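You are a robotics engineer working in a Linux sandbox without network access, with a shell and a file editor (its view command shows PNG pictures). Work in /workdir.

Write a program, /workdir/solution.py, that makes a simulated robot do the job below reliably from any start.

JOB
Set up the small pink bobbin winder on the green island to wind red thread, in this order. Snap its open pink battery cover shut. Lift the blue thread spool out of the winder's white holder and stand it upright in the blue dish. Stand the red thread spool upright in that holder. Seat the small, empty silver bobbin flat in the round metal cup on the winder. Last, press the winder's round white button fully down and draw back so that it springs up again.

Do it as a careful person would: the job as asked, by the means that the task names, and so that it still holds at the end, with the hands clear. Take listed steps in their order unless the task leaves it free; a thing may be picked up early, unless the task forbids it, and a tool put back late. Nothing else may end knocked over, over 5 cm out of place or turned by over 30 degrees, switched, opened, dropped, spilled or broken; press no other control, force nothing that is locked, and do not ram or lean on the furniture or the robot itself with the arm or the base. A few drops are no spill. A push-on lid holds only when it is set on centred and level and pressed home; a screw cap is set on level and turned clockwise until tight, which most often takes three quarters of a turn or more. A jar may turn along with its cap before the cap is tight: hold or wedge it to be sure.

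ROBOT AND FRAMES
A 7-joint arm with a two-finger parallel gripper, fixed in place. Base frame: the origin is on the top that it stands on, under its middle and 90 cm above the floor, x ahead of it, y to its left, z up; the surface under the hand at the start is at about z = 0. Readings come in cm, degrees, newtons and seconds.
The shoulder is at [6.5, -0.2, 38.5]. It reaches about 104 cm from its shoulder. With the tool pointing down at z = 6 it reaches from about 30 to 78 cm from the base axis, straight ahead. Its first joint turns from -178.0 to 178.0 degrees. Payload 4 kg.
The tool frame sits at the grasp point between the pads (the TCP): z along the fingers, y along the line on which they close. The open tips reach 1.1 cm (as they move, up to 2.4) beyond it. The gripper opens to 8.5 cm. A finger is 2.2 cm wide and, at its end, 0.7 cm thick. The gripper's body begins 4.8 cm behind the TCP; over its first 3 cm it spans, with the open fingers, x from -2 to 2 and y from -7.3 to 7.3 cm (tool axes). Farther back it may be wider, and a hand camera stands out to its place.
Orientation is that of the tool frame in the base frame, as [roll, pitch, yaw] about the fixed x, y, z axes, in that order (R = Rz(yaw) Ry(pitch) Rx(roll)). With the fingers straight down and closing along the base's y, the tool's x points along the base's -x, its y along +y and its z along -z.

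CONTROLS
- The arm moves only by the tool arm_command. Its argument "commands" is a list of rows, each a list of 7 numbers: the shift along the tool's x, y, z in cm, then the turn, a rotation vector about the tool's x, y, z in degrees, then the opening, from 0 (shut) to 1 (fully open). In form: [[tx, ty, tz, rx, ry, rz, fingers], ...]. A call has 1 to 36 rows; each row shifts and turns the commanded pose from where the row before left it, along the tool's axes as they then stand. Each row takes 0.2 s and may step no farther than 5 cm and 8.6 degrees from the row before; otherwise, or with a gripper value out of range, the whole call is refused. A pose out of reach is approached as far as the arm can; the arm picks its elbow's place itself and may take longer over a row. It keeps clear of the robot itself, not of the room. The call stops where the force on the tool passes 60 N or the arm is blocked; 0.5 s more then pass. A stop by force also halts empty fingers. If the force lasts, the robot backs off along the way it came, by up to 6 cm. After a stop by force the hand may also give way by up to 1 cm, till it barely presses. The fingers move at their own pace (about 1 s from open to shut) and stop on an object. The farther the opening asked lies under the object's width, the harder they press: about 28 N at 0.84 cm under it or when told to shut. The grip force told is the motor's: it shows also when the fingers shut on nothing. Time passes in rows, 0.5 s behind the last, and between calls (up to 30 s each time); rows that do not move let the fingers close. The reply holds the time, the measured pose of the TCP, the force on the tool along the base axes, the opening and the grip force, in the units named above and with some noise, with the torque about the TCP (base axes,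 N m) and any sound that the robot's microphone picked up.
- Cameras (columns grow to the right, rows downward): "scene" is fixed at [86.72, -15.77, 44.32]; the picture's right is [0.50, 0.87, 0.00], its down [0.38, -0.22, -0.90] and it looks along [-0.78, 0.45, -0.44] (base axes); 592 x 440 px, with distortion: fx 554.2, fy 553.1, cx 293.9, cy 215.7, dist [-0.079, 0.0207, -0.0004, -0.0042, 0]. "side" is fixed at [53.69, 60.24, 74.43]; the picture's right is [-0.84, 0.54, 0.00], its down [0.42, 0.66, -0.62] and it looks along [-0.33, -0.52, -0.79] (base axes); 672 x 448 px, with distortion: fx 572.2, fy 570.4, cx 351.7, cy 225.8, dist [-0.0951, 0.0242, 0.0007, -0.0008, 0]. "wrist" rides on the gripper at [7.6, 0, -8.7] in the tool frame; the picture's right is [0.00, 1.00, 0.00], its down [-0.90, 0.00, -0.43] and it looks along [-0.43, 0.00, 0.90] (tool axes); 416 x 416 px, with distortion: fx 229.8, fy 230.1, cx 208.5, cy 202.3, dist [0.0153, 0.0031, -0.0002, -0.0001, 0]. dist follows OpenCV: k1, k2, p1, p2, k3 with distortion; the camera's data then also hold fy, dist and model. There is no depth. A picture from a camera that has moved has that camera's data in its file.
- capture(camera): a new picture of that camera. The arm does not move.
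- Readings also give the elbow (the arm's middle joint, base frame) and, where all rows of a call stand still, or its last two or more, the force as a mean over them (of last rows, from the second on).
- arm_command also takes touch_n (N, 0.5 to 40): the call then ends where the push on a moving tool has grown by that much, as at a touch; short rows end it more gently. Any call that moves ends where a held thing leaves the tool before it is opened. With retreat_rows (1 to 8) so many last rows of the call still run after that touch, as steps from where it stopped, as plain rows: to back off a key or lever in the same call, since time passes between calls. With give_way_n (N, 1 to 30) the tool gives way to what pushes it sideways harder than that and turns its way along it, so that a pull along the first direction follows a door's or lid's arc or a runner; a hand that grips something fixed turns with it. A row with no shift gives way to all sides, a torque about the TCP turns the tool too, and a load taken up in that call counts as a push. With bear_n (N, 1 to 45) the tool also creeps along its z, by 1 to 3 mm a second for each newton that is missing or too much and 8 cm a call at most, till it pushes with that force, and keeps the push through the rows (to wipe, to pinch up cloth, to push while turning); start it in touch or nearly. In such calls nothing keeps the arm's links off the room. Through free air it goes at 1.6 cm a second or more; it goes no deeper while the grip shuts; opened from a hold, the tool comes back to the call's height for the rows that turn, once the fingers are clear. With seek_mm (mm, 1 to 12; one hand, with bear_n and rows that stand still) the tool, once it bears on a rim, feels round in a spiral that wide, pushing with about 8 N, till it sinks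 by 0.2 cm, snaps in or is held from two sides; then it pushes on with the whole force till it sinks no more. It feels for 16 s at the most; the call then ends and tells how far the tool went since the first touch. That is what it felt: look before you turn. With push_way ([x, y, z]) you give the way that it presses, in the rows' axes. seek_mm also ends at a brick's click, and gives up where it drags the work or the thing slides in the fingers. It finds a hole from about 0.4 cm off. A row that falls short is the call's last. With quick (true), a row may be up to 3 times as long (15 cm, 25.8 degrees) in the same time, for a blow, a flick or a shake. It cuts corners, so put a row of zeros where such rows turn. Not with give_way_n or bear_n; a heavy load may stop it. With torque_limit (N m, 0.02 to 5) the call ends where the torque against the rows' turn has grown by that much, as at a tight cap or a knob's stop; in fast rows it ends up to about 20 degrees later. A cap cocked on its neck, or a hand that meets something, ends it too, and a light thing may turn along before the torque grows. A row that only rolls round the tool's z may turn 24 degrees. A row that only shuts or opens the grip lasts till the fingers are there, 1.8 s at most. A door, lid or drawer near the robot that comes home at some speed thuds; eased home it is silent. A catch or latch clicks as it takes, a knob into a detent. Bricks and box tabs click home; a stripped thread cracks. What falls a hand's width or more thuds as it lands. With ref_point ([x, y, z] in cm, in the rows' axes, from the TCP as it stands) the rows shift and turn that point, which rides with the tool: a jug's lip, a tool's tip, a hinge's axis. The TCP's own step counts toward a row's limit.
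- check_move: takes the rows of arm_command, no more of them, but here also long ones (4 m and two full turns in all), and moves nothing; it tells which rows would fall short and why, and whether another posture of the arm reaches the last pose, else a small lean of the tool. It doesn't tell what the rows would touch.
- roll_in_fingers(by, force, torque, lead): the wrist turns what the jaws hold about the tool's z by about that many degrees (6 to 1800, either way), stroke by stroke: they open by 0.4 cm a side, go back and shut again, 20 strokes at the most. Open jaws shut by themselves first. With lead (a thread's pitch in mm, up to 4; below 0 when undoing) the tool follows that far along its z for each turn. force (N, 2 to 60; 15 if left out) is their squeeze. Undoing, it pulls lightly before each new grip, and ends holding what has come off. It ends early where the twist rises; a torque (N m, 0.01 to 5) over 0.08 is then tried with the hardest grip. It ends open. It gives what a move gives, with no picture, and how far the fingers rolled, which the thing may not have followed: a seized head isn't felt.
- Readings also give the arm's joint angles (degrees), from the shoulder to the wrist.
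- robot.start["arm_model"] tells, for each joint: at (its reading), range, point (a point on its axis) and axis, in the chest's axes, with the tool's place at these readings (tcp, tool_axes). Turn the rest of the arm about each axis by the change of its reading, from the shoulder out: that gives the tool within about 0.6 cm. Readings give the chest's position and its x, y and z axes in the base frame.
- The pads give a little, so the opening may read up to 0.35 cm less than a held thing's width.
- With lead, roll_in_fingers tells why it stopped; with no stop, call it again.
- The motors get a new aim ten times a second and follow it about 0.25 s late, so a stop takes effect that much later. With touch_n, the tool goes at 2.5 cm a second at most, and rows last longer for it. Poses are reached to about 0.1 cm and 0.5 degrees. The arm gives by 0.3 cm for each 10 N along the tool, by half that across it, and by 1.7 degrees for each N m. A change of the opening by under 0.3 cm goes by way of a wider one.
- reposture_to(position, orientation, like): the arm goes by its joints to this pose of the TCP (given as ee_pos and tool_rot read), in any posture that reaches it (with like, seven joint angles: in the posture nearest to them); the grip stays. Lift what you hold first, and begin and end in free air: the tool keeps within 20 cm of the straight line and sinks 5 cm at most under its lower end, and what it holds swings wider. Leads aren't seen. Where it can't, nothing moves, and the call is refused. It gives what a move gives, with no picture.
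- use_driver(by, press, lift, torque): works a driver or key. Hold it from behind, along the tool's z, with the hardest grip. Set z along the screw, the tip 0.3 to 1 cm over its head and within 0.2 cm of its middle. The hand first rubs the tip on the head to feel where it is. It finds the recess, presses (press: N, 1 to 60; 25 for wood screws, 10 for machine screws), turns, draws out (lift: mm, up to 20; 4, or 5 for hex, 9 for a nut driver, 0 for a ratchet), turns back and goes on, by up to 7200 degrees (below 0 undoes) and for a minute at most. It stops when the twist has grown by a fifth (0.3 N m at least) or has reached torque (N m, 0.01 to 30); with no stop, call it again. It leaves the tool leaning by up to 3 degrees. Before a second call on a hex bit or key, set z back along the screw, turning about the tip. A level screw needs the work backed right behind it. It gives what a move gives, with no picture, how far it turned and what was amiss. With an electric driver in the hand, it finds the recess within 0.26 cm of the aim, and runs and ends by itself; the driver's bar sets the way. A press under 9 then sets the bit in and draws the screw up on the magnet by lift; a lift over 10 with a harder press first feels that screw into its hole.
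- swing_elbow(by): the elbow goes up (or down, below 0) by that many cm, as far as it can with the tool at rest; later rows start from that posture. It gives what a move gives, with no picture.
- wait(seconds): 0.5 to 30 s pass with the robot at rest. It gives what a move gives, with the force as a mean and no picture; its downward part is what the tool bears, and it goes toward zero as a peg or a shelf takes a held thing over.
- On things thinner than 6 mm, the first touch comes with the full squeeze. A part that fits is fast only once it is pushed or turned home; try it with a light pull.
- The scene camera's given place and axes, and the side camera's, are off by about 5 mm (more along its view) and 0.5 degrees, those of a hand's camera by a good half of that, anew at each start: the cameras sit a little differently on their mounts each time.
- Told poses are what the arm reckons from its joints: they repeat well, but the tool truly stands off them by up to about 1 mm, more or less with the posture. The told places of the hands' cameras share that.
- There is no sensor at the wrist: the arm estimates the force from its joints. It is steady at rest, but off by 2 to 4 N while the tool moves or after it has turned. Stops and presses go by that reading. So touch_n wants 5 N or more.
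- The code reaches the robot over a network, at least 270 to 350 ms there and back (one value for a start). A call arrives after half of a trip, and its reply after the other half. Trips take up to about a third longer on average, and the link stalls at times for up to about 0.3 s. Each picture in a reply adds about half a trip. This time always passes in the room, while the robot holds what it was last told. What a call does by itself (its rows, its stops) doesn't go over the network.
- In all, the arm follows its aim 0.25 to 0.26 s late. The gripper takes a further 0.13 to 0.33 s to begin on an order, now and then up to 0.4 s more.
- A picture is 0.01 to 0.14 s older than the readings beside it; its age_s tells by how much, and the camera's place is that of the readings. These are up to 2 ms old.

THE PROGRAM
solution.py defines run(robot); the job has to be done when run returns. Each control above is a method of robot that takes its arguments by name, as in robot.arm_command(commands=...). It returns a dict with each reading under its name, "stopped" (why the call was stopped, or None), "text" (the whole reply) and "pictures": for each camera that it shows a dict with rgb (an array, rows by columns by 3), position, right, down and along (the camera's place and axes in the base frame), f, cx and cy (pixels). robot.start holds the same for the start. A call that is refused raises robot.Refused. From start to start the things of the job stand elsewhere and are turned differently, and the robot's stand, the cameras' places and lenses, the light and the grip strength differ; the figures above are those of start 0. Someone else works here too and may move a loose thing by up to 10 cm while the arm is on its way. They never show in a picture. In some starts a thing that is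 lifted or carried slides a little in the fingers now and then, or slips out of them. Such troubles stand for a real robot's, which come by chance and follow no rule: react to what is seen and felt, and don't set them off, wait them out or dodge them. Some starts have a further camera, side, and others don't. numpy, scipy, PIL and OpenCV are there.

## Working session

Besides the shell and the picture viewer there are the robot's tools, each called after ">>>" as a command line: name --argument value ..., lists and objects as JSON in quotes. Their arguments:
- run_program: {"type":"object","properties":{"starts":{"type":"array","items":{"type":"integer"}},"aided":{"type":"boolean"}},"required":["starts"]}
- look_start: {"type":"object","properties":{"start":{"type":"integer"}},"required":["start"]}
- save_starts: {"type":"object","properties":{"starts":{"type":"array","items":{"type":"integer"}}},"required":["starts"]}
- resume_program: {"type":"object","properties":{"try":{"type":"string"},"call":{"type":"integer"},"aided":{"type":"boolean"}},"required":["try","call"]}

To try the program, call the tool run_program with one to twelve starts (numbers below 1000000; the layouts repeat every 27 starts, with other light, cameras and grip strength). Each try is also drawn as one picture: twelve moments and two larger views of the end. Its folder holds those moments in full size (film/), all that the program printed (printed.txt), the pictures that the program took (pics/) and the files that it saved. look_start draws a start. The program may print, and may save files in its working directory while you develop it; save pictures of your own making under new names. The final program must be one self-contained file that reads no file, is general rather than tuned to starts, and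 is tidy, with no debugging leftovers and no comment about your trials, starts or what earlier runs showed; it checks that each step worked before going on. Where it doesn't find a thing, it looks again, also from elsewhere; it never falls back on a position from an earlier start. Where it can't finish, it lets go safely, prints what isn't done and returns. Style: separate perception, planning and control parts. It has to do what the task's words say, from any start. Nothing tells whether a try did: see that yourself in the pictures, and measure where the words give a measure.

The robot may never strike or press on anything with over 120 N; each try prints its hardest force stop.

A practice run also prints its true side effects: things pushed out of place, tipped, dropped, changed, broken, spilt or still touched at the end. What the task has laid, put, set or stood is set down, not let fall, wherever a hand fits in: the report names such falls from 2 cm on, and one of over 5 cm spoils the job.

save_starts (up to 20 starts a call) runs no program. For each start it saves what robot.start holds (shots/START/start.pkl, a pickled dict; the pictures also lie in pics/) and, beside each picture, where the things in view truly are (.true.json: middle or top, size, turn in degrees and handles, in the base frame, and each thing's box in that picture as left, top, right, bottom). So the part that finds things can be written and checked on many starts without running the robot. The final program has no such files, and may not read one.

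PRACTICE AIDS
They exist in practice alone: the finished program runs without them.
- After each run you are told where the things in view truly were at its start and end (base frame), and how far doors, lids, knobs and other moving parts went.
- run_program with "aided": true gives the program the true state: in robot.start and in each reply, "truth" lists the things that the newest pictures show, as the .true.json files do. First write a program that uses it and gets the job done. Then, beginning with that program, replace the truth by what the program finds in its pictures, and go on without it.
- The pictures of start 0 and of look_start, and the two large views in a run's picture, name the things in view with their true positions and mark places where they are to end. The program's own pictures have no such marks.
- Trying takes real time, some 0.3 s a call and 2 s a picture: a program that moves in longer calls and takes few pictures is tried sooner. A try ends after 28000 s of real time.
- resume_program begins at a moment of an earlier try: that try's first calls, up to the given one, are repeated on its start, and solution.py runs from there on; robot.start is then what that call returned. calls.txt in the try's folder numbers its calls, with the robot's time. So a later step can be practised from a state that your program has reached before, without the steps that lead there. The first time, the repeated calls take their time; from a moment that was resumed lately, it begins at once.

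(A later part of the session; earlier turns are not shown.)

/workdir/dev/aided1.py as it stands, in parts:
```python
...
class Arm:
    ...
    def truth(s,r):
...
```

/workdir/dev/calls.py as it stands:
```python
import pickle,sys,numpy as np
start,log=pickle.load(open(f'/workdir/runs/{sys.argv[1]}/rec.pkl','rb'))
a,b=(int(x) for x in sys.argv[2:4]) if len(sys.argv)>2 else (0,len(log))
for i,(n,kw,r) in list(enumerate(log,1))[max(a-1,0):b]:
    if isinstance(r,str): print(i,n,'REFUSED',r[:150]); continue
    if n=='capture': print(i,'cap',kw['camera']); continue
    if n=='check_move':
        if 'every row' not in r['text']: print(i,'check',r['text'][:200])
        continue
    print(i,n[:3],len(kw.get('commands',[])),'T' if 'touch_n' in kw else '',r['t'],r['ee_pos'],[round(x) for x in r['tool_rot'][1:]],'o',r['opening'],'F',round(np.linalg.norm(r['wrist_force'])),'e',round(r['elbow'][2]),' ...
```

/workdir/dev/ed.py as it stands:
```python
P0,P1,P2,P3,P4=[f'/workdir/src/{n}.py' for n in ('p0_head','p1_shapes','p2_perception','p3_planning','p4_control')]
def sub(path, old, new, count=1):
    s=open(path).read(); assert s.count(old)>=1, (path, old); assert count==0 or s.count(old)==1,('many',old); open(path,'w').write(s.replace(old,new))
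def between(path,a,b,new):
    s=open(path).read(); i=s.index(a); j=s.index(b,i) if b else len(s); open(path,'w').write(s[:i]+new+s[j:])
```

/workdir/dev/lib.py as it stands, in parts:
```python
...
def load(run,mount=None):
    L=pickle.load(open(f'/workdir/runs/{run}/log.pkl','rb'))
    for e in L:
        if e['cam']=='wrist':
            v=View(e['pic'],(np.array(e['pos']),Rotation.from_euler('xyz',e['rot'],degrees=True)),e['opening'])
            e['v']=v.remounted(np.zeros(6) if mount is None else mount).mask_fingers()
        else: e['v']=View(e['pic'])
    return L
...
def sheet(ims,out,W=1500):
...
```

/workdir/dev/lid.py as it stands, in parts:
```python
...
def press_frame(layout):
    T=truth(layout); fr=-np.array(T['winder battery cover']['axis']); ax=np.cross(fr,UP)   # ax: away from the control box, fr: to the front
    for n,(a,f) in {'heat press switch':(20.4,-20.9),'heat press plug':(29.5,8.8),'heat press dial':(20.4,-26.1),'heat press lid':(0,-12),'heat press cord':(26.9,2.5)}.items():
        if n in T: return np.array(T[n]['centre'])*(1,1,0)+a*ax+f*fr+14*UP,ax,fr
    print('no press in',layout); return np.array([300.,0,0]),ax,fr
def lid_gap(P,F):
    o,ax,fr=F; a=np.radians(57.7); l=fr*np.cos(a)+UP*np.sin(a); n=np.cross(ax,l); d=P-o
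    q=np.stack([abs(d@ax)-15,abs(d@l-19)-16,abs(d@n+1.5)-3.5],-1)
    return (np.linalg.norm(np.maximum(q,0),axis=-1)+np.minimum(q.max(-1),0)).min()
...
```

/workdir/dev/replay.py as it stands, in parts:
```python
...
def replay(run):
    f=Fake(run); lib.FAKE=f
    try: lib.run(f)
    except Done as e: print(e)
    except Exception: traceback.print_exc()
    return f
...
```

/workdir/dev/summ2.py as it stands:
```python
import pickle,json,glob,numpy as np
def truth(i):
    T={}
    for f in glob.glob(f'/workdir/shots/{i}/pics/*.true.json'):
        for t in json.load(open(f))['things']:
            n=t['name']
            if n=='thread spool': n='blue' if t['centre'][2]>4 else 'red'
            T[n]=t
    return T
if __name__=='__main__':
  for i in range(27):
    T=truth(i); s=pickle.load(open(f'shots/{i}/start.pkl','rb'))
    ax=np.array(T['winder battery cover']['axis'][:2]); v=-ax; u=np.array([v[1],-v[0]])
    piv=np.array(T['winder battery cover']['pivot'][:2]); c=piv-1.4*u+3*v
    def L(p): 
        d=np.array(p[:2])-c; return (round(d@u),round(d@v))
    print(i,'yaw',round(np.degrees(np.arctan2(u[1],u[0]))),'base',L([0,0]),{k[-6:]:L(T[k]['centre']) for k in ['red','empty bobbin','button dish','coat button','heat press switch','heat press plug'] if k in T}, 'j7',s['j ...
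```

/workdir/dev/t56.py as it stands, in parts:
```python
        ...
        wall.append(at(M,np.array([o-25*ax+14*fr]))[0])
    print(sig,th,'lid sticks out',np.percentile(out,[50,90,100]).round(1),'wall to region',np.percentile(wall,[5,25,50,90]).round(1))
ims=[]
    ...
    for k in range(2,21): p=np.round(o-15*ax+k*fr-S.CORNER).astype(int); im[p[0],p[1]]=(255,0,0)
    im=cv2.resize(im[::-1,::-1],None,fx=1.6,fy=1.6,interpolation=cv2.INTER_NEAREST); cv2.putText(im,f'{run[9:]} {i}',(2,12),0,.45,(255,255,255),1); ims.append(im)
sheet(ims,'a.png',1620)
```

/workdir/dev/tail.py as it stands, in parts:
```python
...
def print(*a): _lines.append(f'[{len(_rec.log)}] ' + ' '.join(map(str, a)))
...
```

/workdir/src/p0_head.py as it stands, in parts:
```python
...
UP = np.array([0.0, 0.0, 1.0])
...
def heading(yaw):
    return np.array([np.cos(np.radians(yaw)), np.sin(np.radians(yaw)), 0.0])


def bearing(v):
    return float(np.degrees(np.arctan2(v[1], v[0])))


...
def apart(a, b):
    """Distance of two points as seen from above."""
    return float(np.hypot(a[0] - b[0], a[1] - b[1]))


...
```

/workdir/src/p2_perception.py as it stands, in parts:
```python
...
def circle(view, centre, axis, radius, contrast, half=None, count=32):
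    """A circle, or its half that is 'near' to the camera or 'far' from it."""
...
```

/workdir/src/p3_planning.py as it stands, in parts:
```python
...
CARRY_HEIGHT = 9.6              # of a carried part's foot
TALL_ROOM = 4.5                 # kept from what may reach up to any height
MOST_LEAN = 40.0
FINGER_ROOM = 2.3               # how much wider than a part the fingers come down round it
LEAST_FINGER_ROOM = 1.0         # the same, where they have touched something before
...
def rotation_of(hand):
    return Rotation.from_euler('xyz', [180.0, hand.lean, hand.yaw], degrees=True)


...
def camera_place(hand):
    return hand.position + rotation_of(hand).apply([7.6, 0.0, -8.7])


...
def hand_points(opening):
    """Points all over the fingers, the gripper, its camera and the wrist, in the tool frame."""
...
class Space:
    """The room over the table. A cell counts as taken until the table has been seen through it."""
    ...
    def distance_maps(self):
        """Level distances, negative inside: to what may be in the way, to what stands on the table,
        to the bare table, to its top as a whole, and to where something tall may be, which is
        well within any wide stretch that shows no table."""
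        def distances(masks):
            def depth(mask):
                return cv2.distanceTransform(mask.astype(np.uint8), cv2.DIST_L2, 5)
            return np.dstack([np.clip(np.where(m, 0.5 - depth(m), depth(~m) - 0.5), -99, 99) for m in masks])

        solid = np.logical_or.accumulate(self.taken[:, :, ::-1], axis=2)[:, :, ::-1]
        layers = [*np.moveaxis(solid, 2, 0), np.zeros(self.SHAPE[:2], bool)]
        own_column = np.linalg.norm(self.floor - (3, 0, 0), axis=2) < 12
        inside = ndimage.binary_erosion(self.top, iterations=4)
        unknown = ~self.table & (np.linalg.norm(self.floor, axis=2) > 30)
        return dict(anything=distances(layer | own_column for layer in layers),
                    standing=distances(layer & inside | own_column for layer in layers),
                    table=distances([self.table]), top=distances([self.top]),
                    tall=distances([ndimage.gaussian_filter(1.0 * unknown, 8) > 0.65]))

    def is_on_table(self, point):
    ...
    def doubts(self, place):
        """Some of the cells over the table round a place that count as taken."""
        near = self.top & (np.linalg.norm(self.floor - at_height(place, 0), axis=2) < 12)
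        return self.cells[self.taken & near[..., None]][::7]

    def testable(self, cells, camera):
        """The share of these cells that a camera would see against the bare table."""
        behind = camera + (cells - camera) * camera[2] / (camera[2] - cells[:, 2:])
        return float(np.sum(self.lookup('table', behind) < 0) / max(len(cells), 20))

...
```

```bash
cd /workdir; cat dev/lib.py; cat dev/replay.py; cat dev/notes.sh dev/brief.sh; for r in 020 024; do for d in runs/${r}_start*; do echo "== $d"; grep -E "room|Setback" $d/notes.txt | cut -c1-150; done; done
```

```text
import glob,pickle,sys,time
for f in sorted(glob.glob('/workdir/src/p[0-9]*.py')): exec(compile(open(f).read(),f,'exec'))
sys.path.insert(0,'/workdir/dev')
from summ2 import truth
def load(run,mount=None):
    L=pickle.load(open(f'/workdir/runs/{run}/log.pkl','rb'))
    for e in L:
        if e['cam']=='wrist':
            v=View(e['pic'],(np.array(e['pos']),Rotation.from_euler('xyz',e['rot'],degrees=True)),e['opening'])
            e['v']=v.remounted(np.zeros(6) if mount is None else mount).mask_fingers()
        else: e['v']=View(e['pic'])
    return L
def tw(L):
    for e in L:
        for t in e['truth']:
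            if t['name']=='bobbin winder': return np.array([*t['centre'][:2],t['yaw']-90])
def draw(view,E,scale=3,box=None,reach=2,pad=10,text=''):
    im=cv2.resize(view.rgb.astype(np.uint8),None,fx=scale,fy=scale,interpolation=cv2.INTER_CUBIC)
    tg,n,w,seen=nearest_edges(view,E,reach); px=view.project(E.points)
    for p,t,k,s in zip(px,tg,w,seen):
        if s: cv2.circle(im,tuple(np.round((p+.5)*scale-.5).astype(int).tolist()),1,(0,255,0) if k>0 and np.linalg.norm(p-t)<1 else (255,0,0),-1)
    if box is None:
        q=px[seen] if seen.any() else px; box=(*np.maximum(q.min(0)-pad,0).astype(int),*np.maximum(q.max(0)+pad,1).astype(int))
    im=im[box[1]*scale:box[3]*scale,box[0]*scale:box[2]*scale].copy()
    if text and im.size: cv2.putText(im,text,(2,12),0,.42,(0,0,255),1)
    return im
def sheet(ims,out,W=1500):
    from PIL import Image
    x=y=h=0; P=[]
    for im in ims:
        if im.size==0: continue
        if x+im.shape[1]>W: x=0;y+=h;h=0
        P.append((im,x,y)); x+=im.shape[1]+2; h=max(h,im.shape[0]+2)
    S=Image.new('RGB',(W,y+h))
    for im,x,y in P: S.paste(Image.fromarray(im),(x,y))
    S.save(out)
from lib import *
import lib, traceback
class Done(BaseException): pass
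class Fake:
    class Refused(Exception): pass
    def __init__(s,run,strict=True):
        s.start,s.log=pickle.load(open(f'/workdir/runs/{run}/rec.pkl','rb')); s.i=0
    def __getattr__(s,name):
        def call(**kw):
            if s.i>=len(s.log): raise Done('end of log')
            n,k,r=s.log[s.i]
            if n!=name: raise Done(f'diverged at {s.i+1}: {name} vs {n}')
            s.i+=1
            if isinstance(r,str): raise s.Refused(r)
            return r
        return call
def replay(run):
    f=Fake(run); lib.FAKE=f
    try: lib.run(f)
    except Done as e: print(e)
    except Exception: traceback.print_exc()
    return f
def rec_views(run):
    """views by call number, calibrated from the first four winder views"""
    start,log=pickle.load(open(f'/workdir/runs/{run}/rec.pkl','rb'))
    class R: pass
    r=R(); r.start=start; A=Arm(r); V={}
    for i,(n,kw,rep) in enumerate(log,1):
        if isinstance(rep,str) or n=='check_move': continue
        if n!='capture': A.note(rep); continue
        if kw['camera']!='wrist': V[i]=View(rep['pictures'][kw['camera']]); continue
        r.capture=lambda camera,rep=rep:rep; V[i]=A.look()
    I=[i for i in V if V[i].tool]; k=next(j for j,i in enumerate(I) if V[i].tool[0][2]<16)
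    W,m,s=calibrate([V[i] for i in I[k-1:k+3]],winder_sightings(V[I[k-1]])[0].thing)
    for i in I: V[i]=V[i].remounted(m).mask_fingers()
    return V,W
def hmap(space,c,span=30,marks=()):
    solid=np.logical_or.accumulate(space.taken[:,:,::-1],axis=2).sum(2)
    i,j=np.round(np.array(c[:2])-space.CORNER[:2]).astype(int); H=np.pad(solid,span,constant_values=23)[i:i+2*span+1,j:j+2*span+1]
    im=cv2.applyColorMap((H*11).astype(np.uint8),cv2.COLORMAP_JET)[::-1,::-1,::-1]; im=cv2.resize(im,None,fx=6,fy=6,interpolation=cv2.INTER_NEAREST)
    for p in [np.array(c),*marks]:
        d=(np.array(c[:2])-p[:2]+span+.5)*6; cv2.circle(im,(int(d[1]),int(d[0])),1,(255,255,255),-1)
    return im
#!/bin/bash
# brief notes of a batch: notes.sh NNN
for d in /workdir/runs/$1_start*; do python3 - $d <<'P'
import sys,re,pickle
L=open(sys.argv[1]+'/notes.txt').read().split('\n'); out=[]; mins={}
for l in L:
    m=re.match(r'\[(\d+)\] (held|pre|winder|dish|hover|in dish|calibrated|seat) ?(.*)',l)
    if m:
        k=m[2]; v=re.findall(r'-?\d+\.\d*',m[3]); 
        if k=='calibrated': v=v[-1:]
        v=float(v[0]) if v else 0.; mins[k]=min(mins.get(k,9),v)
        if k=='held':
            d=[abs(float(x)) for x in re.findall(r'-?\d+\.\d*',m[3])[1:4]]
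            if max(d)>0.15: out.append(l)
        if v>=0.55 or k=='dish' and v>.3: continue
    if re.match(r'\[\d+\] seek',l):
        v=re.findall(r'\((\d\.\d+),',l)
        if v and float(v[0])>0.6: continue
        l=l.replace('array','').replace('  ',' ')
    if re.match(r'\[\d+\] room',l):
        v=re.findall(r'\((-?\d+), (\S+), (\S+?)\)',l)
        if v and float(v[0][1])==0 and float(v[0][2])>=1.5: continue
        l=l[:l.index(')')+1]
    if 'stopped' in l and 'Setback' not in l:
        d=[abs(float(x)) for x in re.findall(r'-?\d+\.\d*',l)]
        if max(d)<0.16: continue
    if l and 'button True True' not in l and 'is set up' not in l: out.append(l)
s,_=pickle.load(open(sys.argv[1]+'/rec.pkl','rb'))
print('==',sys.argv[1].split('/')[-1],'OK' if any('is set up' in l for l in L) else 'FAILED','' if 'side' in s['pictures'] else 'no side cam',' '.join(f'{k[:4]} {v}' for k,v in mins.items()))
if out: print('\n'.join(x[:170] for x in out))
P
done
#!/bin/bash
for d in /workdir/runs/$1_start*; do echo == $d; sed 's/array//g; s/  */ /g' $d/notes.txt | grep -vE "\] (winder|calibr|dish|seek|pre 0.[6-9]|held 0.[6-9][0-9]? \[ ?-?0.[01]|hover .* (0.[6-9]|1.0))" | sed -E 's/(room \[[^)]*\)).*/\1/' | cut -c1-130 | tr '\n' ';' | cut -c1-${2:-2600}; echo; done
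== runs/020_start38
[52] room [(-105, 0.0, 1.7), (-120, 0.0, 1.2), (-150, 0.0, 0.8), (-165, 0.0, 0.8)]
[92] room [(-210, 0.0, 2.6), (-225, 0.0, 2.7), (-180, 0.0, 2.2), (-150, 0.0, 2.2)]
[130] room [(15, 0.0, 1.7), (-165, 0.0, 1.7), (15, 10.0, 1.4), (-75, 0.0, 1.0)]
== runs/020_start40
[49] room [(-120, 0.0, 4.3), (-90, 0.0, 2.1), (-105, 0.0, 3.6), (-60, 0.0, 1.9)]
[89] room [(-105, 0.0, 1.5), (-60, 0.0, 2.1), (-90, 0.0, 1.5), (-135, 0.0, 1.8)]
[130] room [(-30, 0.0, 1.7), (0, 10.0, 2.7), (-30, 10.0, 2.4), (-15, 10.0, 2.4)]
== runs/020_start41
[44] room [(-45, 0.0, 1.6), (-30, 0.0, 1.5), (45, 0.0, 1.4), (-15, 0.0, 1.0)]
[81] room [(-180, 0.0, 4.1), (-165, 0.0, 3.2), (-150, 0.0, 2.5), (-195, 0.0, 3.1)]
[126] room [(-15, 0.0, 0.7), (15, 0.0, -0.2), (60, 0.0, -0.3), (30, 0.0, -0.4)]
== runs/020_start48
[55] room [(-90, 0.0, -1.4), (90, 0.0, -1.3), (-120, 0.0, -1.3), (-105, 0.0, -1.4)]
[102] room [(-210, 20.0, 2.7), (-195, 20.0, 1.9), (-210, 28.0, 3.1), (-195, 28.0, 2.5)]
[141] room [(-90, 0.0, 3.4), (-105, 0.0, 3.0), (-120, 0.0, 3.2), (-135, 0.0, 3.1)]
== runs/020_start54
[52] room [(-105, 0.0, 0.8), (-45, 0.0, 1.1), (-75, 0.0, 0.8), (-120, 0.0, 0.2)]
[87] room [(-180, 0.0, 3.0), (-165, 10.0, 2.5), (-180, 10.0, 2.6), (-165, 0.0, 1.4)]
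[136] room [(-30, 10.0, 3.1), (-15, 10.0, 2.9), (30, 10.0, 3.4), (45, 10.0, 3.6)]
== runs/020_start56
[46] room [(0, 0.0, 2.3), (-90, 0.0, 2.1), (-60, 0.0, 1.9), (-30, 0.0, 1.8)]
[86] room [(-60, 0.0, 1.6), (-30, 0.0, 1.8), (-15, 0.0, 1.8), (-45, 0.0, 1.5)]
[121] room [(-90, 0.0, 4.2), (-75, 0.0, 3.3), (-105, 0.0, 2.8), (-60, 0.0, 2.1)]
== runs/020_start62
[51] room [(-150, 0.0, 2.5), (-135, 0.0, 2.3), (-180, 0.0, 2.5), (-165, 0.0, 2.4)]
[88] room [(-15, 0.0, 3.9), (0, 0.0, 4.2), (45, 0.0, 4.7), (15, 0.0, 3.9)]
[132] room [(0, 0.0, 3.0), (15, 0.0, 2.4), (-15, 0.0, 2.0), (0, 10.0, 3.9)]
[146] Setback: the bobbin slipped out of the fingers.
[173] room [(0, 0.0, 3.9), (-15, 0.0, 3.7), (15, 0.0, 3.9), (30, 0.0, 3.8)]
== runs/020_start64
[49] room [(-180, 0.0, 1.6), (-195, 0.0, 3.0), (-210, 0.0, 2.3), (-120, 0.0, 1.7)]
[92] room [(-135, 0.0, 2.3), (-45, 0.0, 2.0), (-90, 10.0, 3.4), (-105, 10.0, 3.2)]
[136] room [(-105, 10.0, 4.8), (-120, 10.0, 4.5), (-75, 10.0, 5.8), (-90, 10.0, 4.8)]
== runs/020_start69
[47] room [(-180, 0.0, 2.8), (-165, 0.0, 2.5), (-150, 0.0, 1.9), (-195, 0.0, 3.1)]
[85] room [(45, 0.0, 2.6), (60, 0.0, 1.7), (45, 10.0, 3.1), (60, 10.0, 3.1)]
[133] room [(30, 0.0, 1.3), (45, 0.0, 1.3), (30, 10.0, 2.5), (45, 10.0, 2.4)]
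== runs/020_start70
[43] room [(-105, 0.0, 2.2), (-90, 0.0, 1.3), (-120, 0.0, 1.1), (75, 0.0, 2.2)]
[90] room [(-150, 0.0, 2.5), (-195, 0.0, 3.1), (-180, 0.0, 2.9), (-165, 0.0, 2.5)]
[129] room [(-90, 0.0, 4.6), (-60, 0.0, 3.5), (-105, 0.0, 4.7), (-75, 0.0, 3.8)]
== runs/020_start73
[45] room [(-75, 0.0, 2.9), (0, 0.0, 1.9), (-60, 0.0, 1.6), (-90, 0.0, 1.7)]
[86] room [(45, 10.0, 2.4), (60, 20.0, 2.0), (60, 10.0, 1.3), (45, 20.0, 1.5)]
[146] room [(-105, 10.0, 2.5), (-105, 0.0, 1.7), (-120, 10.0, 2.2), (-120, 0.0, 1.3)]
== runs/020_start79
[49] room [(-120, 0.0, 2.4), (-105, 0.0, 1.5), (-90, 0.0, 1.7), (-30, 0.0, 2.3)]
[100] room [(-120, 0.0, 3.3), (-135, 0.0, 2.6), (-105, 0.0, 3.5), (-90, 0.0, 2.7)]
[145] room [(-90, 10.0, 5.0), (-105, 10.0, 4.3), (-75, 10.0, 5.4), (-60, 10.0, 5.0)]
== runs/024_start2701
[46] room [(0, 0.0, -3.1), (-30, 0.0, -3.2), (-180, 0.0, -3.0), (-165, 0.0, -3.2)]
[100] room [(75, 28.0, -2.1), (75, 35.0, -1.8), (-105, 0.0, -3.6), (-90, 0.0, -3.6)]
[112] Setback: the arm didn't get where it was sent (stopped in row 10: the force on the tool changed by as much as was asked; the commanded pose now 
[135] room [(-240, 35.0, -0.4), (-240, 28.0, -0.4), (-225, 35.0, -0.4), (-225, 28.0, -0.8)]
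[192] room [(-105, 18.0, 1.5), (-105, 25.0, 2.0), (-90, 25.0, 1.7), (-90, 18.0, 1.3)]
== runs/024_start2703
[49] room [(-60, 0.0, -1.1), (-75, 0.0, -1.2), (-90, 0.0, -0.9), (-105, 0.0, -1.2)]
[88] room [(-120, 0.0, 5.1), (-105, 0.0, 4.8), (-90, 0.0, 4.8), (-135, 0.0, 5.6)]
[123] room [(-60, 0.0, 2.5), (-90, 0.0, 2.5), (-120, 0.0, 2.8), (-135, 0.0, 2.9)]
== runs/024_start2706
[48] room [(-105, 0.0, -1.2), (75, 0.0, -2.7), (-120, 0.0, -1.2), (-90, 0.0, -1.5)]
[92] room [(-180, 0.0, 2.8), (-195, 0.0, 2.7), (-15, 0.0, 2.7), (0, 0.0, 3.0)]
[136] room [(-60, 0.0, 4.3), (-75, 0.0, 4.2), (-45, 0.0, 4.4), (-15, 0.0, 4.8)]
== runs/024_start2715
[48] room [(-180, 0.0, 2.6), (-165, 0.0, 2.3), (-150, 0.0, 1.8), (-195, 0.0, 2.3)]
[86] room [(0, 0.0, 4.8), (-15, 0.0, 4.3), (-30, 0.0, 3.8), (15, 0.0, 4.1)]
[129] room [(90, 25.0, -3.2), (75, 25.0, -2.6), (45, 25.0, -2.7), (60, 25.0, -2.6)]
== runs/024_start2717
[52] room [(-180, 0.0, 2.9), (-195, 0.0, 2.8), (-135, 0.0, 2.4), (-150, 0.0, 2.4)]
[104] room [(-285, 20.0, 1.1), (-300, 10.0, 0.4), (0, 20.0, 0.8), (-300, 20.0, 0.2)]
[166] room [(-195, 0.0, 3.3), (-180, 0.0, 3.3), (-165, 0.0, 2.9), (-150, 0.0, 2.5)]
[181] Setback: the bobbin slipped out of the fingers.
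[216] room [(-225, 0.0, 1.1), (-45, 0.0, 1.1), (-45, 10.0, 1.1), (-225, 10.0, 0.8)]
[224] Setback: the bobbin isn't between the fingers.
[251] room [(-225, 0.0, 2.5), (-240, 0.0, 2.2), (-60, 0.0, 2.5), (-45, 0.0, 2.5)]
== runs/024_start2719
[44] room [(-105, 0.0, 2.6), (-90, 0.0, 2.4), (-120, 0.0, 2.5), (-150, 0.0, 3.2)]
[85] room [(15, 10.0, 2.9), (45, 10.0, 3.5), (60, 10.0, 3.7), (30, 10.0, 2.8)]
[128] room [(-90, 25.0, -1.6), (-90, 18.0, -2.5), (-75, 25.0, -2.3), (-90, 10.0, -3.5)]
== runs/024_start2720
[50] room [(-90, 0.0, -2.4), (-105, 0.0, -2.6), (-15, 0.0, -2.6), (180, 0.0, -2.9)]
[103] room [(-225, 35.0, -2.9), (-225, 28.0, -2.9), (-210, 35.0, -3.7), (-210, 28.0, -3.7)]
[169] room [(45, 25.0, 0.6), (60, 25.0, 0.8), (30, 25.0, 0.0), (45, 18.0, 0.4)]
== runs/024_start2721
[50] room [(0, 0.0, -3.1), (15, 0.0, -3.4), (-180, 0.0, -3.2), (-165, 0.0, -3.3)]
[102] room [(75, 0.0, 1.7), (60, 0.0, 1.6), (-225, 0.0, 2.9), (-210, 0.0, 1.5)]
[138] room [(-105, 0.0, 4.4), (-75, 0.0, 3.7), (-90, 0.0, 3.6), (-60, 0.0, 2.8)]
== runs/024_start2726
[50] room [(-90, 0.0, -2.6), (-150, 0.0, -2.6), (-180, 0.0, -2.6), (-30, 0.0, -2.7)]
[93] room [(-135, 0.0, 6.6), (-150, 0.0, 6.3), (-165, 0.0, 5.9), (-120, 0.0, 6.3)]
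[102] Setback: the red spool isn't between the fingers.
[114] room [(-150, 0.0, 4.6), (-135, 0.0, 5.0), (-165, 0.0, 4.1), (-120, 0.0, 4.4)]
[168] room [(90, 25.0, -3.5), (90, 18.0, -3.7), (-45, 0.0, -3.5), (-30, 0.0, -3.6)]
[226] Setback: the bobbin slipped out of the fingers.
== runs/024_start517
[49] room [(-90, 0.0, -3.5), (90, 0.0, -3.5), (-75, 0.0, -3.5), (105, 0.0, -3.5)]
[102] room [(-150, 20.0, 0.3), (-165, 10.0, -0.5), (-165, 20.0, -0.6), (-180, 10.0, -0.3)]
[153] room [(105, 10.0, 1.0), (120, 10.0, 0.7), (-150, 25.0, 0.9), (-180, 10.0, 0.5)]
```

```bash
cd /workdir/dev; cat > t57.py <<'E'
# replay, and at each plan_looks draw table / tall maps with chosen look and the look without tall penalty
from replay import *
import lib, io, contextlib
from lid import press_frame
run=sys.argv[1]; F=press_frame(int(run.split('start')[-1])%27)
orig=lib.plan_looks; ims=[]
def px(p): q=(np.array(p[:2])-Space.CORNER[:2]); return (int((200-q[1])*2.5)-60,int((150-q[0])*2.5))
def pl(space,place,current,earlier,ahead=False):
    r=orig(space,place,current,earlier,ahead)
    keep=space.maps['tall'].copy(); space.maps['tall'][:]=99
    r0=orig(space,place,current,earlier,ahead); space.maps['tall']=keep
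    solid=np.logical_or.accumulate(space.taken[:,:,::-1],axis=2).sum(2)
    im=np.dstack([space.table*120+30,space.table*100+30+0*solid,(keep[:,:,0]<0)*150+30]).astype(np.uint8)
    im[(solid>9)&space.top]//=2
    im=cv2.resize(im[::-1,::-1],None,fx=2.5,fy=2.5,interpolation=cv2.INTER_NEAREST)[:300,60:460].copy()
    o,ax,fr=F
    cv2.polylines(im,[np.array([px(o+a*ax+f*fr) for a,f in((-15,2),(-15,20),(15,20),(15,2))])],True,(255,0,0))
    for h,c in((r0[0],(0,255,0)),(r[0],(255,255,255))):
        cv2.line(im,px(h.position),px(camera_place(h)),c); cv2.circle(im,px(camera_place(h)),3,c,-1)
    for e in earlier: cv2.circle(im,px(e),2,(255,255,0),-1)
    cv2.circle(im,px(place),4,(255,0,255),1)
    d=space.doubts(place)
    cv2.putText(im,f'{lib.FAKE.i} {len(d)} {space.testable(d,camera_place(r[0])):.2f} vs {space.testable(d,camera_place(r0[0])):.2f}',(2,12),0,.45,(255,255,255),1); ims.append(im)
    return r
lib.plan_looks=pl
with contextlib.redirect_stdout(io.StringIO()) as s: replay(run)
print(s.getvalue()[-200:])
sheet(ims[:16],'a.png',1620)
E
python3 t57.py 024_start2701
```

```text
held 0.97 [-0.01  0.01 -0.  ] 17.1
winder 0.65 [0.02 0.02 0.  ]
bobbin stopped [-0.03 -0.08 -0.04]
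seat bobbin 1.0 [-0.04 -0.07]
winder 0.79 [-0.01 -0.05  0.07]
button True True
The winder is set up.
```

View /workdir/dev/a.png

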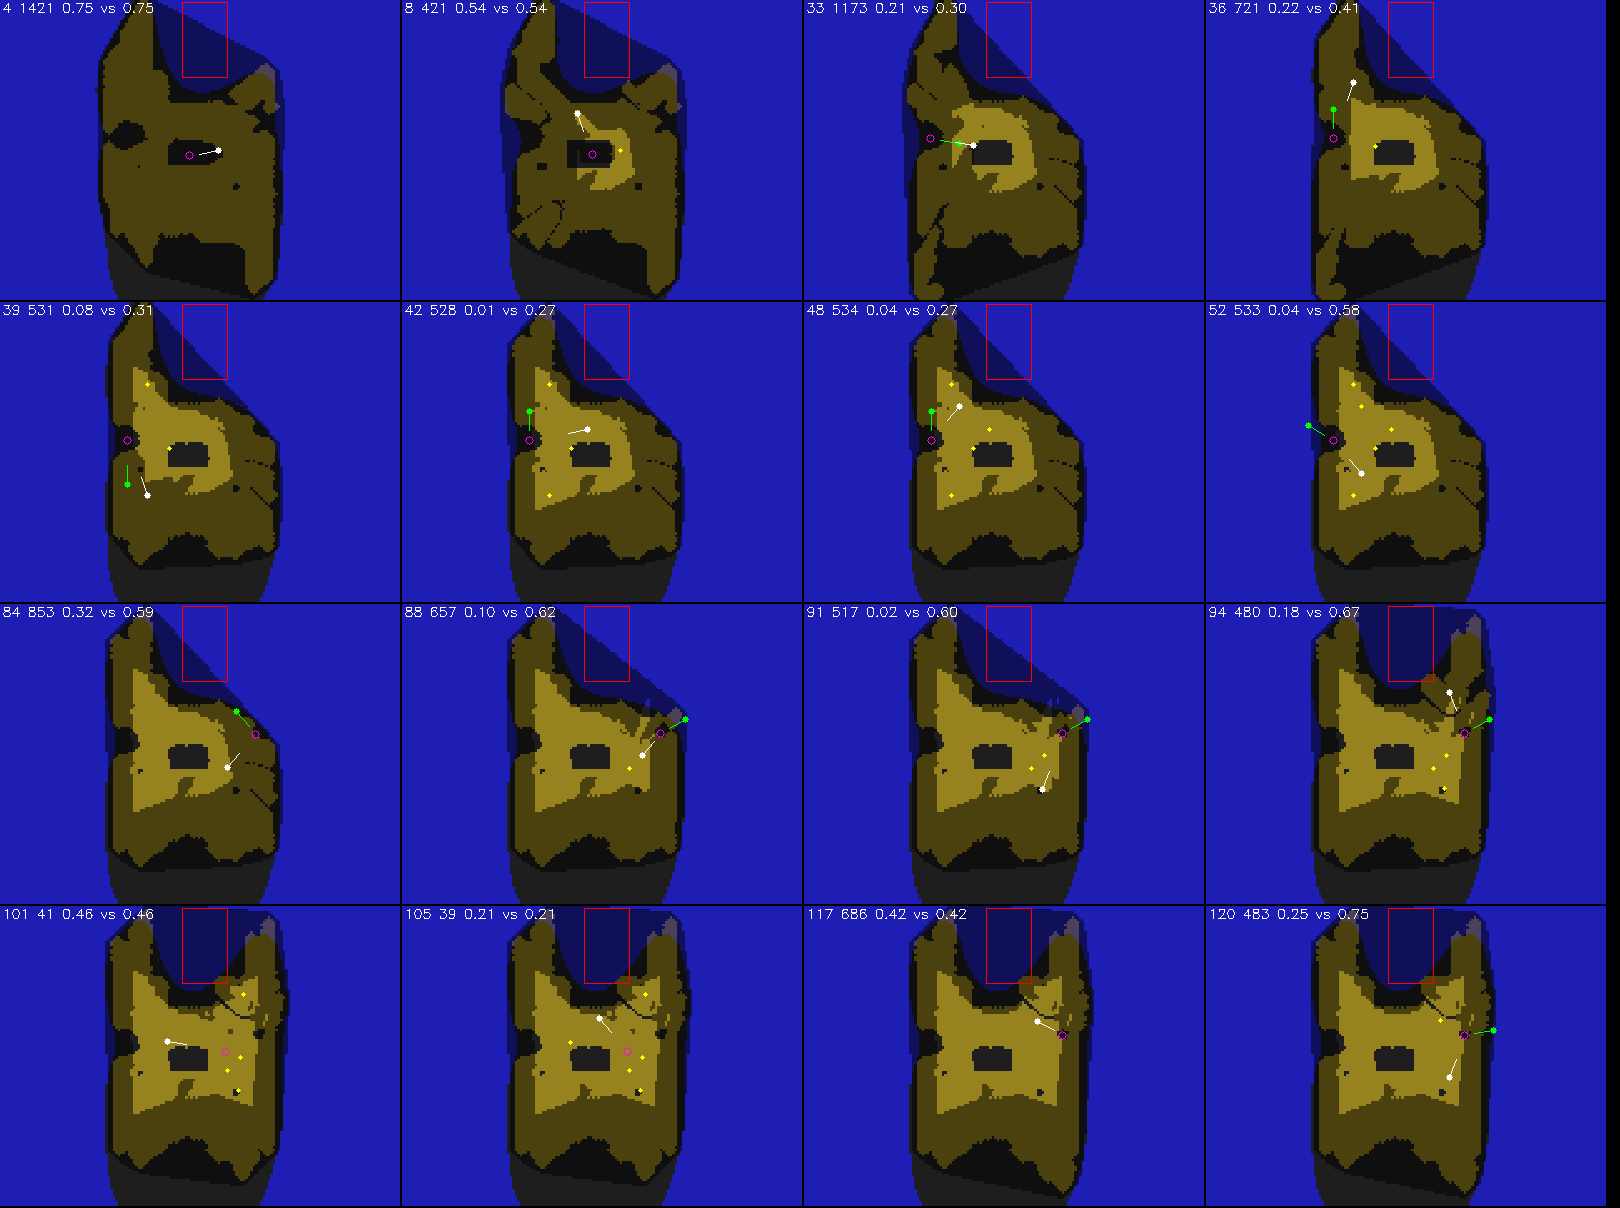

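```bash
cd /workdir/dev; cat > t58.py <<'E'
from lib import *
D=pickle.load(open('tab.pkl','rb')); S=Space(); r=np.linalg.norm(S.floor,axis=2)
def sd(m):
    dep=lambda k:cv2.distanceTransform(k.astype(np.uint8),cv2.DIST_L2,5)
    return np.where(m,.5-dep(m),dep(~m)-.5)
def at(M,P): return ndimage.map_coordinates(M,(P[:,:2]-S.CORNER[:2]).T,order=1,mode='nearest')
def strip(T,margin):
    middle,size,angle=cv2.minAreaRect(np.argwhere(T).astype(np.float32))
    across=heading(angle if size[0]<size[1] else angle+90)
    return abs((S.floor-S.CORNER-(*middle,0))@across)<min(size)/2-margin, across, size
print(len(D))
for m in (-99,2,4,6):
    out=[];ang=[];ws=[]
    for run,i,t,(o,ax,fr) in D:
        T=np.unpackbits(t)[:30000].reshape(150,200)>0
        st,ac,size=strip(T,m)
        M=sd((ndimage.gaussian_filter((~T&(r>30))*1.,8)>.65)&st)
        out.append(at(M,np.array([o-15*ax+k*fr for k in range(2,21,2)])).max()); ang.append(np.degrees(np.arcsin(abs(ac@ax)))); ws.append(sorted(size))
    print(m,'lid sticks out',np.percentile(out,[50,90,99,100]).round(1),'angle',np.percentile(ang,[50,90,99,100]).round(1),np.percentile(ws,[0,5,50,95,100],axis=0).round().T)
ims=[]
for k in list(np.argsort(out)[-8:])+list(np.argsort(ang)[-7:]):
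    run,i,t,(o,ax,fr)=D[k]
    T=np.unpackbits(t)[:30000].reshape(150,200)>0; m=(ndimage.gaussian_filter((~T&(r>30))*1.,8)>.65)&strip(T,4)[0]
    im=np.dstack([T*200+30,T*170+30,m*150+30]).astype(np.uint8)
    for k in range(2,21): p=np.round(o-15*ax+k*fr-S.CORNER).astype(int); im[p[0],p[1]]=(255,0,0)
    im=cv2.resize(im[::-1,::-1],None,fx=1.6,fy=1.6,interpolation=cv2.INTER_NEAREST); cv2.putText(im,f'{run[9:]} {i}',(2,12),0,.45,(255,255,255),1); ims.append(im)
sheet(ims,'a.png',1620)
E
python3 t58.py
```

```text
497
-99 lid sticks out [0.5 3.8 4.8 8.1] angle [nan nan nan nan] [[ 48.  66.  71.  86. 134.]
 [ 74.  85. 113. 141. 181.]]
2 lid sticks out [ 0.5  3.9  5.4 39.5] angle [nan nan nan nan] [[ 48.  66.  71.  86. 134.]
 [ 74.  85. 113. 141. 181.]]
4 lid sticks out [ 0.5  4.3  8.1 41.7] angle [nan nan nan nan] [[ 48.  66.  71.  86. 134.]
 [ 74.  85. 113. 141. 181.]]
6 lid sticks out [ 0.5  4.3 17.  44.7] angle [nan nan nan nan] [[ 48.  66.  71.  86. 134.]
 [ 74.  85. 113. 141. 181.]]/workdir/dev/t58.py:18: RuntimeWarning: invalid value encountered in arcsin
  out.append(at(M,np.array([o-15*ax+k*fr for k in range(2,21,2)])).max()); ang.append(np.degrees(np.arcsin(abs(ac@ax)))); ws.append(sorted(size))
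```

View /workdir/dev/a.png

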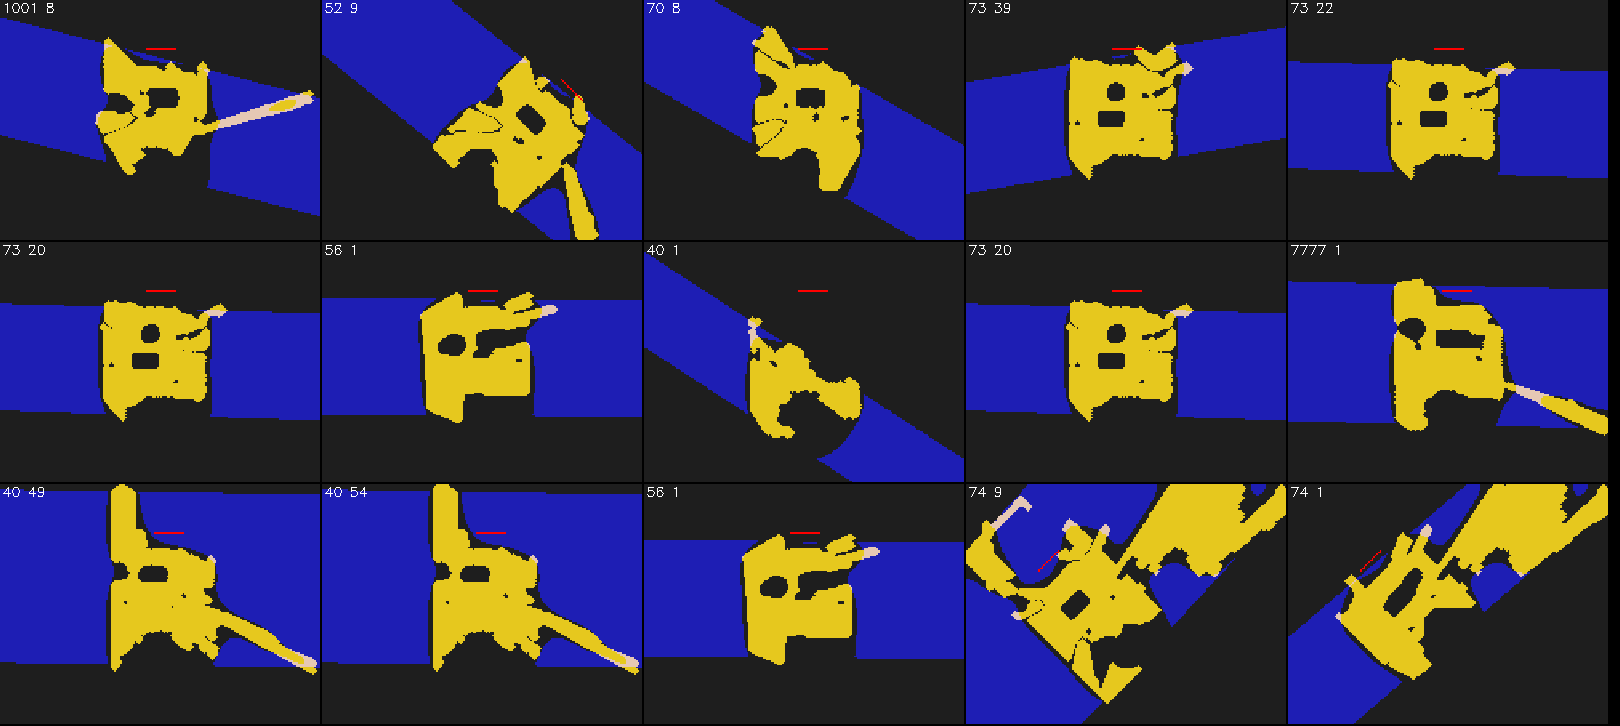

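```bash
cd /workdir/dev; cat > t59.py <<'E'
from lid import *
H=hand_points(8.5); out=[]
for d in sorted(glob.glob('/workdir/runs/0*_start*')):
    if not glob.glob(d+'/rec.pkl'): continue
    start,log=pickle.load(open(d+'/rec.pkl','rb')); F=press_frame(int(d.split('start')[-1])%27)
    for i,(n,kw,r) in enumerate(log,1):
        if n=='capture' and kw['camera']=='wrist' and r['ee_pos'][2]>25:
            rot=Rotation.from_euler('xyz',r['tool_rot'],degrees=True); P=np.array(r['ee_pos'])+rot.apply(H)
            out.append((round(lid_gap(P,F),1),d.split('/')[-1],i,round(np.hypot(P[:,0],P[:,1]).max())))
old=[o for o in out if o[1]<'023']
print(len(old),[(float(a),b,c,e) for a,b,c,e in sorted(old)[:20]])
for k in range(27):
    o,ax,fr=press_frame(k); a=np.radians(57.7); l=fr*np.cos(a)+UP*np.sin(a)
    P=np.array([o+s*ax+t*l for s in np.linspace(-15,15,7) for t in np.linspace(15,35,7)])
    T=truth(k); r=lambda n:round(apart(T[n]['centre'],(0,0))) if n in T else None
    q=P[np.argmin(np.hypot(P[:,0],P[:,1]))]
    print(k,'lid r',round(apart(q,(0,0))),'bearing',round(bearing(q)),'ax',round(bearing(ax)),[(n[:9],r(n),round(bearing(T[n]['centre']))) for n in T if any(w in n for w in('dish','red','silver','bobbin winder'))])
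E
python3 t59.py
```

```text
Traceback (most recent call last):
  File "/workdir/dev/t59.py", line 7, in <module>
    if n=='capture' and kw['camera']=='wrist' and r['ee_pos'][2]>25:
                                                  ~^^^^^^^^^^
KeyError: 'ee_pos'
```

```bash
cd /workdir/dev; python3 - <<'E'
s=open('t59.py').read()
s=s.replace("""        if n=='capture' and kw['camera']=='wrist' and r['ee_pos'][2]>25:
""","""        if n=='arm_command' and not isinstance(r,str): last=r
        if n=='capture' and kw['camera']=='wrist' and last['ee_pos'][2]>25:
            r=last
""").replace("    for i,(n,kw,r) in enumerate(log,1):","    last=start\n    for i,(n,kw,r) in enumerate(log,1):")
open('t59.py','w').write(s)
E
python3 t59.py
```

```text
no press in 0
no press in 0
no press in 9
no press in 5
no press in 8
no press in 5
no press in 0
no press in 8
no press in 8
1045 [(-0.7, '022_start517', 110, 81), (-0.6, '022_start517', 133, 81), (0.7, '015_start47', 344, 79), (0.9, '011_start3', 97, 78), (1.3, '022_start517', 275, 80), (1.4, '016_start101', 46, 81), (1.8, '018_start46', 157, 81), (2.0, '014_start47', 336, 77), (2.0, '017_start57', 34, 73), (2.0, '018_start46', 437, 81), (2.1, '018_start46', 213, 80), (2.1, '018_start46', 329, 80), (2.1, '018_start46', 383, 80), (2.3, '012_start4', 194, 73), (2.4, '018_start46', 274, 80), (2.5, '011_start4', 104, 73), (2.6, '018_start46', 105, 80), (2.6, '022_start517', 113, 77), (2.7, '014_start47', 55, 78), (2.8, '011_start3', 107, 74)]
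no press in 0
0 lid r 285 bearing 2 ax 0 [('button di', 41, 49), ('red', 56, 18), ('bobbin wi', 47, 23)]
1 lid r 74 bearing 0 ax 0 [('button di', 56, 27), ('red', 60, -27), ('bobbin wi', 43, 0)]
2 lid r 74 bearing 0 ax 0 [('button di', 45, 30), ('red', 34, 8)]
3 lid r 74 bearing 0 ax 0 [('button di', 40, 31), ('red', 43, -20), ('bobbin wi', 39, 6)]
4 lid r 74 bearing 0 ax 0 [('button di', 59, 27), ('red', 58, 2), ('bobbin wi', 43, 4)]
no press in 5
5 lid r 295 bearing 3 ax -45 [('button di', 55, -17), ('red', 33, -46)]
6 lid r 74 bearing 0 ax 0 [('button di', 57, 22), ('red', 32, -43), ('bobbin wi', 43, 0)]
7 lid r 75 bearing 35 ax 45 [('button di', 34, 51), ('red', 45, -21), ('bobbin wi', 47, 20)]
no press in 8
8 lid r 285 bearing 2 ax 0 [('button di', 53, 15), ('red', 41, -8), ('bobbin wi', 34, 24)]
no press in 9
9 lid r 276 bearing 1 ax 45 [('button di', 51, 58), ('red', 32, -9), ('bobbin wi', 43, 39)]
10 lid r 74 bearing -90 ax -90 [('button di', 58, -59), ('red', 33, -72), ('bobbin wi', 45, -72)]
11 lid r 69 bearing 0 ax 0 [('button di', 44, 41), ('red', 37, -10), ('bobbin wi', 36, 15)]
12 lid r 74 bearing 0 ax 0 [('button di', 50, 18), ('red', 58, -20)]
13 lid r 74 bearing 0 ax 0 [('button di', 56, 27), ('red', 48, -39), ('bobbin wi', 48, 5)]
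14 lid r 74 bearing 0 ax 0 [('button di', 41, 29), ('red', 32, 0), ('bobbin wi', 43, -1)]
15 lid r 74 bearing 1 ax 0 [('button di', 57, 15), ('red', 45, 5), ('bobbin wi', 36, 23)]
16 lid r 74 bearing 0 ax 0 [('button di', 55, 24), ('red', 32, -14), ('bobbin wi', 43, -8)]
17 lid r 69 bearing -45 ax -45 [('button di', 41, -27), ('red', 45, -80), ('bobbin wi', 40, -63)]
18 lid r 75 bearing 35 ax 45 [('button di', 35, 45), ('red', 69, 6), ('bobbin wi', 52, 10)]
19 lid r 74 bearing 0 ax 0 [('button di', 47, 8), ('red', 46, -15), ('bobbin wi', 32, 16)]
20 lid r 74 bearing 45 ax 45 [('button di', 72, 66), ('red', 46, 4), ('bobbin wi', 43, 46)]
21 lid r 74 bearing 0 ax 0 [('button di', 40, 41), ('red', 60, -20), ('bobbin wi', 43, -1)]
22 lid r 69 bearing -89 ax -90 [('button di', 50, -58), ('red', 29, -89), ('bobbin wi', 39, -79)]
23 lid r 74 bearing 0 ax 0 [('button di', 53, 9), ('red', 53, -21), ('bobbin wi', 44, -10)]
24 lid r 74 bearing -90 ax -90 [('button di', 64, -63), ('red', 27, -82), ('bobbin wi', 49, -79)]
25 lid r 74 bearing -45 ax -45 [('button di', 44, -11), ('red', 30, -57)]
26 lid r 75 bearing -10 ax 0 [('button di', 41, 13), ('red', 32, -38), ('bobbin wi', 50, -13)]
```

```bash
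cd /workdir/dev; cat > t60.py <<'E'
# replay; compare looks chosen with tall limited to r>R
from replay import *
import lib, io, contextlib
from lid import press_frame, lid_gap
from multiprocessing import Pool
H=hand_points(8.5)
def sd(m):
    dep=lambda k:cv2.distanceTransform(k.astype(np.uint8),cv2.DIST_L2,5)
    return np.clip(np.where(m,.5-dep(m),dep(~m)-.5),-99,99)[...,None]
def one(run):
    F=press_frame(int(run.split('start')[-1])%27); orig=lib.plan_looks; out=[]
    def pl(space,place,current,earlier,ahead=False):
        r=orig(space,place,current,earlier,ahead); keep=space.maps['tall']; d=space.doubts(place); row=[]
        rr=np.linalg.norm(space.floor,axis=2)
        for R in (0,58,62,66,70,999):
            space.maps['tall']=sd((keep[...,0]<0)&(rr>R)); h=orig(space,place,current,earlier,ahead)[0]
            row.append((space.testable(d,camera_place(h)) if earlier else np.nan,lid_gap(h.position+rotation_of(h).apply(H),F)))
        space.maps['tall']=keep; out.append(row); return r
    lib.plan_looks=pl
    with contextlib.redirect_stdout(io.StringIO()) as s: replay(run)
    lib.plan_looks=orig
    return np.array(out)
runs=[d.split('/')[-1] for d in sorted(glob.glob('/workdir/runs/024_start*'))]
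with Pool(4) as p: R=p.map(one,runs)
for n,a in zip(runs,R): print(n,len(a),np.nanmean(a[...,0],0).round(2),a[...,1].min(0).round(1))
E
nproc; time python3 t60.py
```

```text
2
024_start2701 24 [0.18 0.36 0.41 0.42 0.48 0.52] [ 7.2 10.9 10.9 10.9 10.9 10.9]
024_start2703 11 [0.41 0.54 0.54 0.54 0.54 0.54] [7.5 7.5 7.5 7.5 7.5 7.5]
024_start2706 12 [0.38 0.54 0.54 0.59 0.65 0.65] [ 7.  17.3 17.5 17.3 17.3 17.3]
024_start2715 14 [0.25 0.59 0.59 0.59 0.6  0.63] [10.1 10.1 10.1 10.1  8.   5.4]
024_start2717 22 [0.38 0.48 0.48 0.48 0.48 0.48] [12.8 18.  18.  18.  18.  18. ]
024_start2719 13 [0.3  0.66 0.65 0.65 0.65 0.65] [17.7 17.7 17.7 17.7 17.7 17.7]
024_start2720 18 [0.26 0.4  0.42 0.42 0.43 0.53] [2.9 2.9 2.9 2.9 7.8 8.2]
024_start2721 13 [0.28 0.41 0.41 0.44 0.44 0.44] [11.9 11.9 11.9 11.9 11.9 11.9]
024_start2726 20 [0.19 0.45 0.47 0.47 0.48 0.48] [ 7.5  7.5  7.5 12.8 12.8  6.1]
024_start517 20 [0.29 0.32 0.32 0.32 0.41 0.48] [ 7.2  7.2  7.2  7.2  7.2 -0.7]
real	1m34.108s
user	2m51.289s
sys	0m8.844s
```

```bash
cd /workdir; PYTHONPATH=dev python3 - <<'E'
from ed import *
sub(P3,"""TALL_ROOM = 4.5                 # kept from what may reach up to any height
""","""TALL_ROOM = 4.5                 # kept from what may reach up to any height
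WORK_RADIUS = 65.0              # nearer to the robot, a wide stretch without table is the drop at its edge
""")
sub(P3,"""        to the bare table, to its top as a whole, and to where something tall may be, which is
        well within any wide stretch that shows no table.\"\"\"""","""        to the bare table, to its top as a whole, and to where something tall may be, which is
        far out and well within any wide stretch that shows no table.\"\"\"""")
sub(P3,"""        unknown = ~self.table & (np.linalg.norm(self.floor, axis=2) > 30)
""","""        away = np.linalg.norm(self.floor, axis=2)
        unknown = ndimage.gaussian_filter(1.0 * (~self.table & (away > 30)), 8) > 0.65
""")
sub(P3,"""                    table=distances([self.table]), top=distances([self.top]),
                    tall=distances([ndimage.gaussian_filter(1.0 * unknown, 8) > 0.65]))
""","""                    table=distances([self.table]), top=distances([self.top]),
                    tall=distances([unknown & (away > WORK_RADIUS)]))
""")
E
grep -n "WORK_RADIUS" src/*; python3 dev/calls.py 024_start2721 160 200 | cut -c1-220 | tail -32; python3 dev/calls.py 024_start2703 150 200 | cut -c1-220 | tail -12
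```

```text
src/p3_planning.py:13:WORK_RADIUS = 65.0              # nearer to the robot, a wide stretch without table is the drop at its edge
src/p3_planning.py:170:                    tall=distances([unknown & (away > WORK_RADIUS)]))
160 arm 1  355.9 [41.28, 3.88, 14.48] [0, -90] o 8.52 F 2 e 50 j7 -22  
161 arm 5  357.9 [41.19, 0.89, 14.47] [0, -90] o 8.52 F 2 e 51 j7 -16  
162 cap wrist
163 arm 19  363.1 [44.19, 3.85, 14.49] [0, 0] o 8.52 F 3 e 56 j7 62  
164 cap wrist
165 arm 20  368.7 [45.42, 4.17, 14.51] [0, -90] o 8.52 F 2 e 50 j7 -27  
166 cap wrist
167 arm 1  371.5 [45.49, 4.17, 14.48] [0, -90] o 0.0 F 1 e 50 j7 -27  
168 arm 11 T 375.8 [45.44, 4.11, 7.26] [0, -90] o 0.0 F 2 e 45 j7 -24  
169 arm 3  377.3 [45.45, 4.12, 7.27] [0, -90] o 0.0 F 2 e 45 j7 -24  
170 arm 3  378.7 [45.54, 4.22, 7.28] [0, -90] o 0.0 F 1 e 45 j7 -24  
171 arm 3  380.3 [45.46, 4.21, 7.28] [0, -90] o 0.0 F 2 e 45 j7 -24  
172 arm 25  386.1 [45.5, 4.13, 6.12] [0, -90] o 0.0 F 32 e 44 j7 -24  click
173 arm 3  387.7 [45.38, 4.21, 7.24] [0, -90] o 0.0 F 2 e 44 j7 -24  
174 arm 8  390.2 [45.41, 4.09, 14.54] [0, -90] o 0.0 F 1 e 50 j7 -27  
175 arm 7  393.7 [45.71, 0.9, 14.52] [0, -90] o 8.48 F 2 e 50 j7 -23  
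176 cap wrist
177 arm 9  396.9 [45.74, 0.89, 24.09] [0, -90] o 8.48 F 1 e 56 j7 -27  
150 arm 20  324.8 [40.72, 8.72, 14.49] [0, -91] o 8.48 F 3 e 51 j7 -31  
151 cap wrist
152 arm 1  327.6 [40.77, 8.71, 14.48] [0, -90] o 0.0 F 2 e 51 j7 -31  
153 arm 11 T 331.9 [40.74, 8.78, 7.27] [0, -90] o 0.0 F 2 e 45 j7 -28  
154 arm 3  333.3 [40.63, 8.8, 7.26] [0, -90] o 0.0 F 2 e 45 j7 -28  
155 arm 25  339.2 [40.64, 8.8, 6.14] [0, -91] o 0.0 F 38 e 44 j7 -27  click
156 arm 3  340.7 [40.65, 8.76, 7.26] [0, -90] o 0.0 F 2 e 45 j7 -28  
157 arm 8  343.2 [40.63, 8.72, 14.47] [0, -90] o 0.0 F 3 e 51 j7 -31  
158 arm 7  346.7 [40.86, 5.62, 14.42] [0, -90] o 8.51 F 3 e 52 j7 -26  
159 cap wrist
160 arm 9  349.9 [40.89, 5.56, 24.05] [0, -91] o 8.51 F 2 e 58 j7 -31  
```

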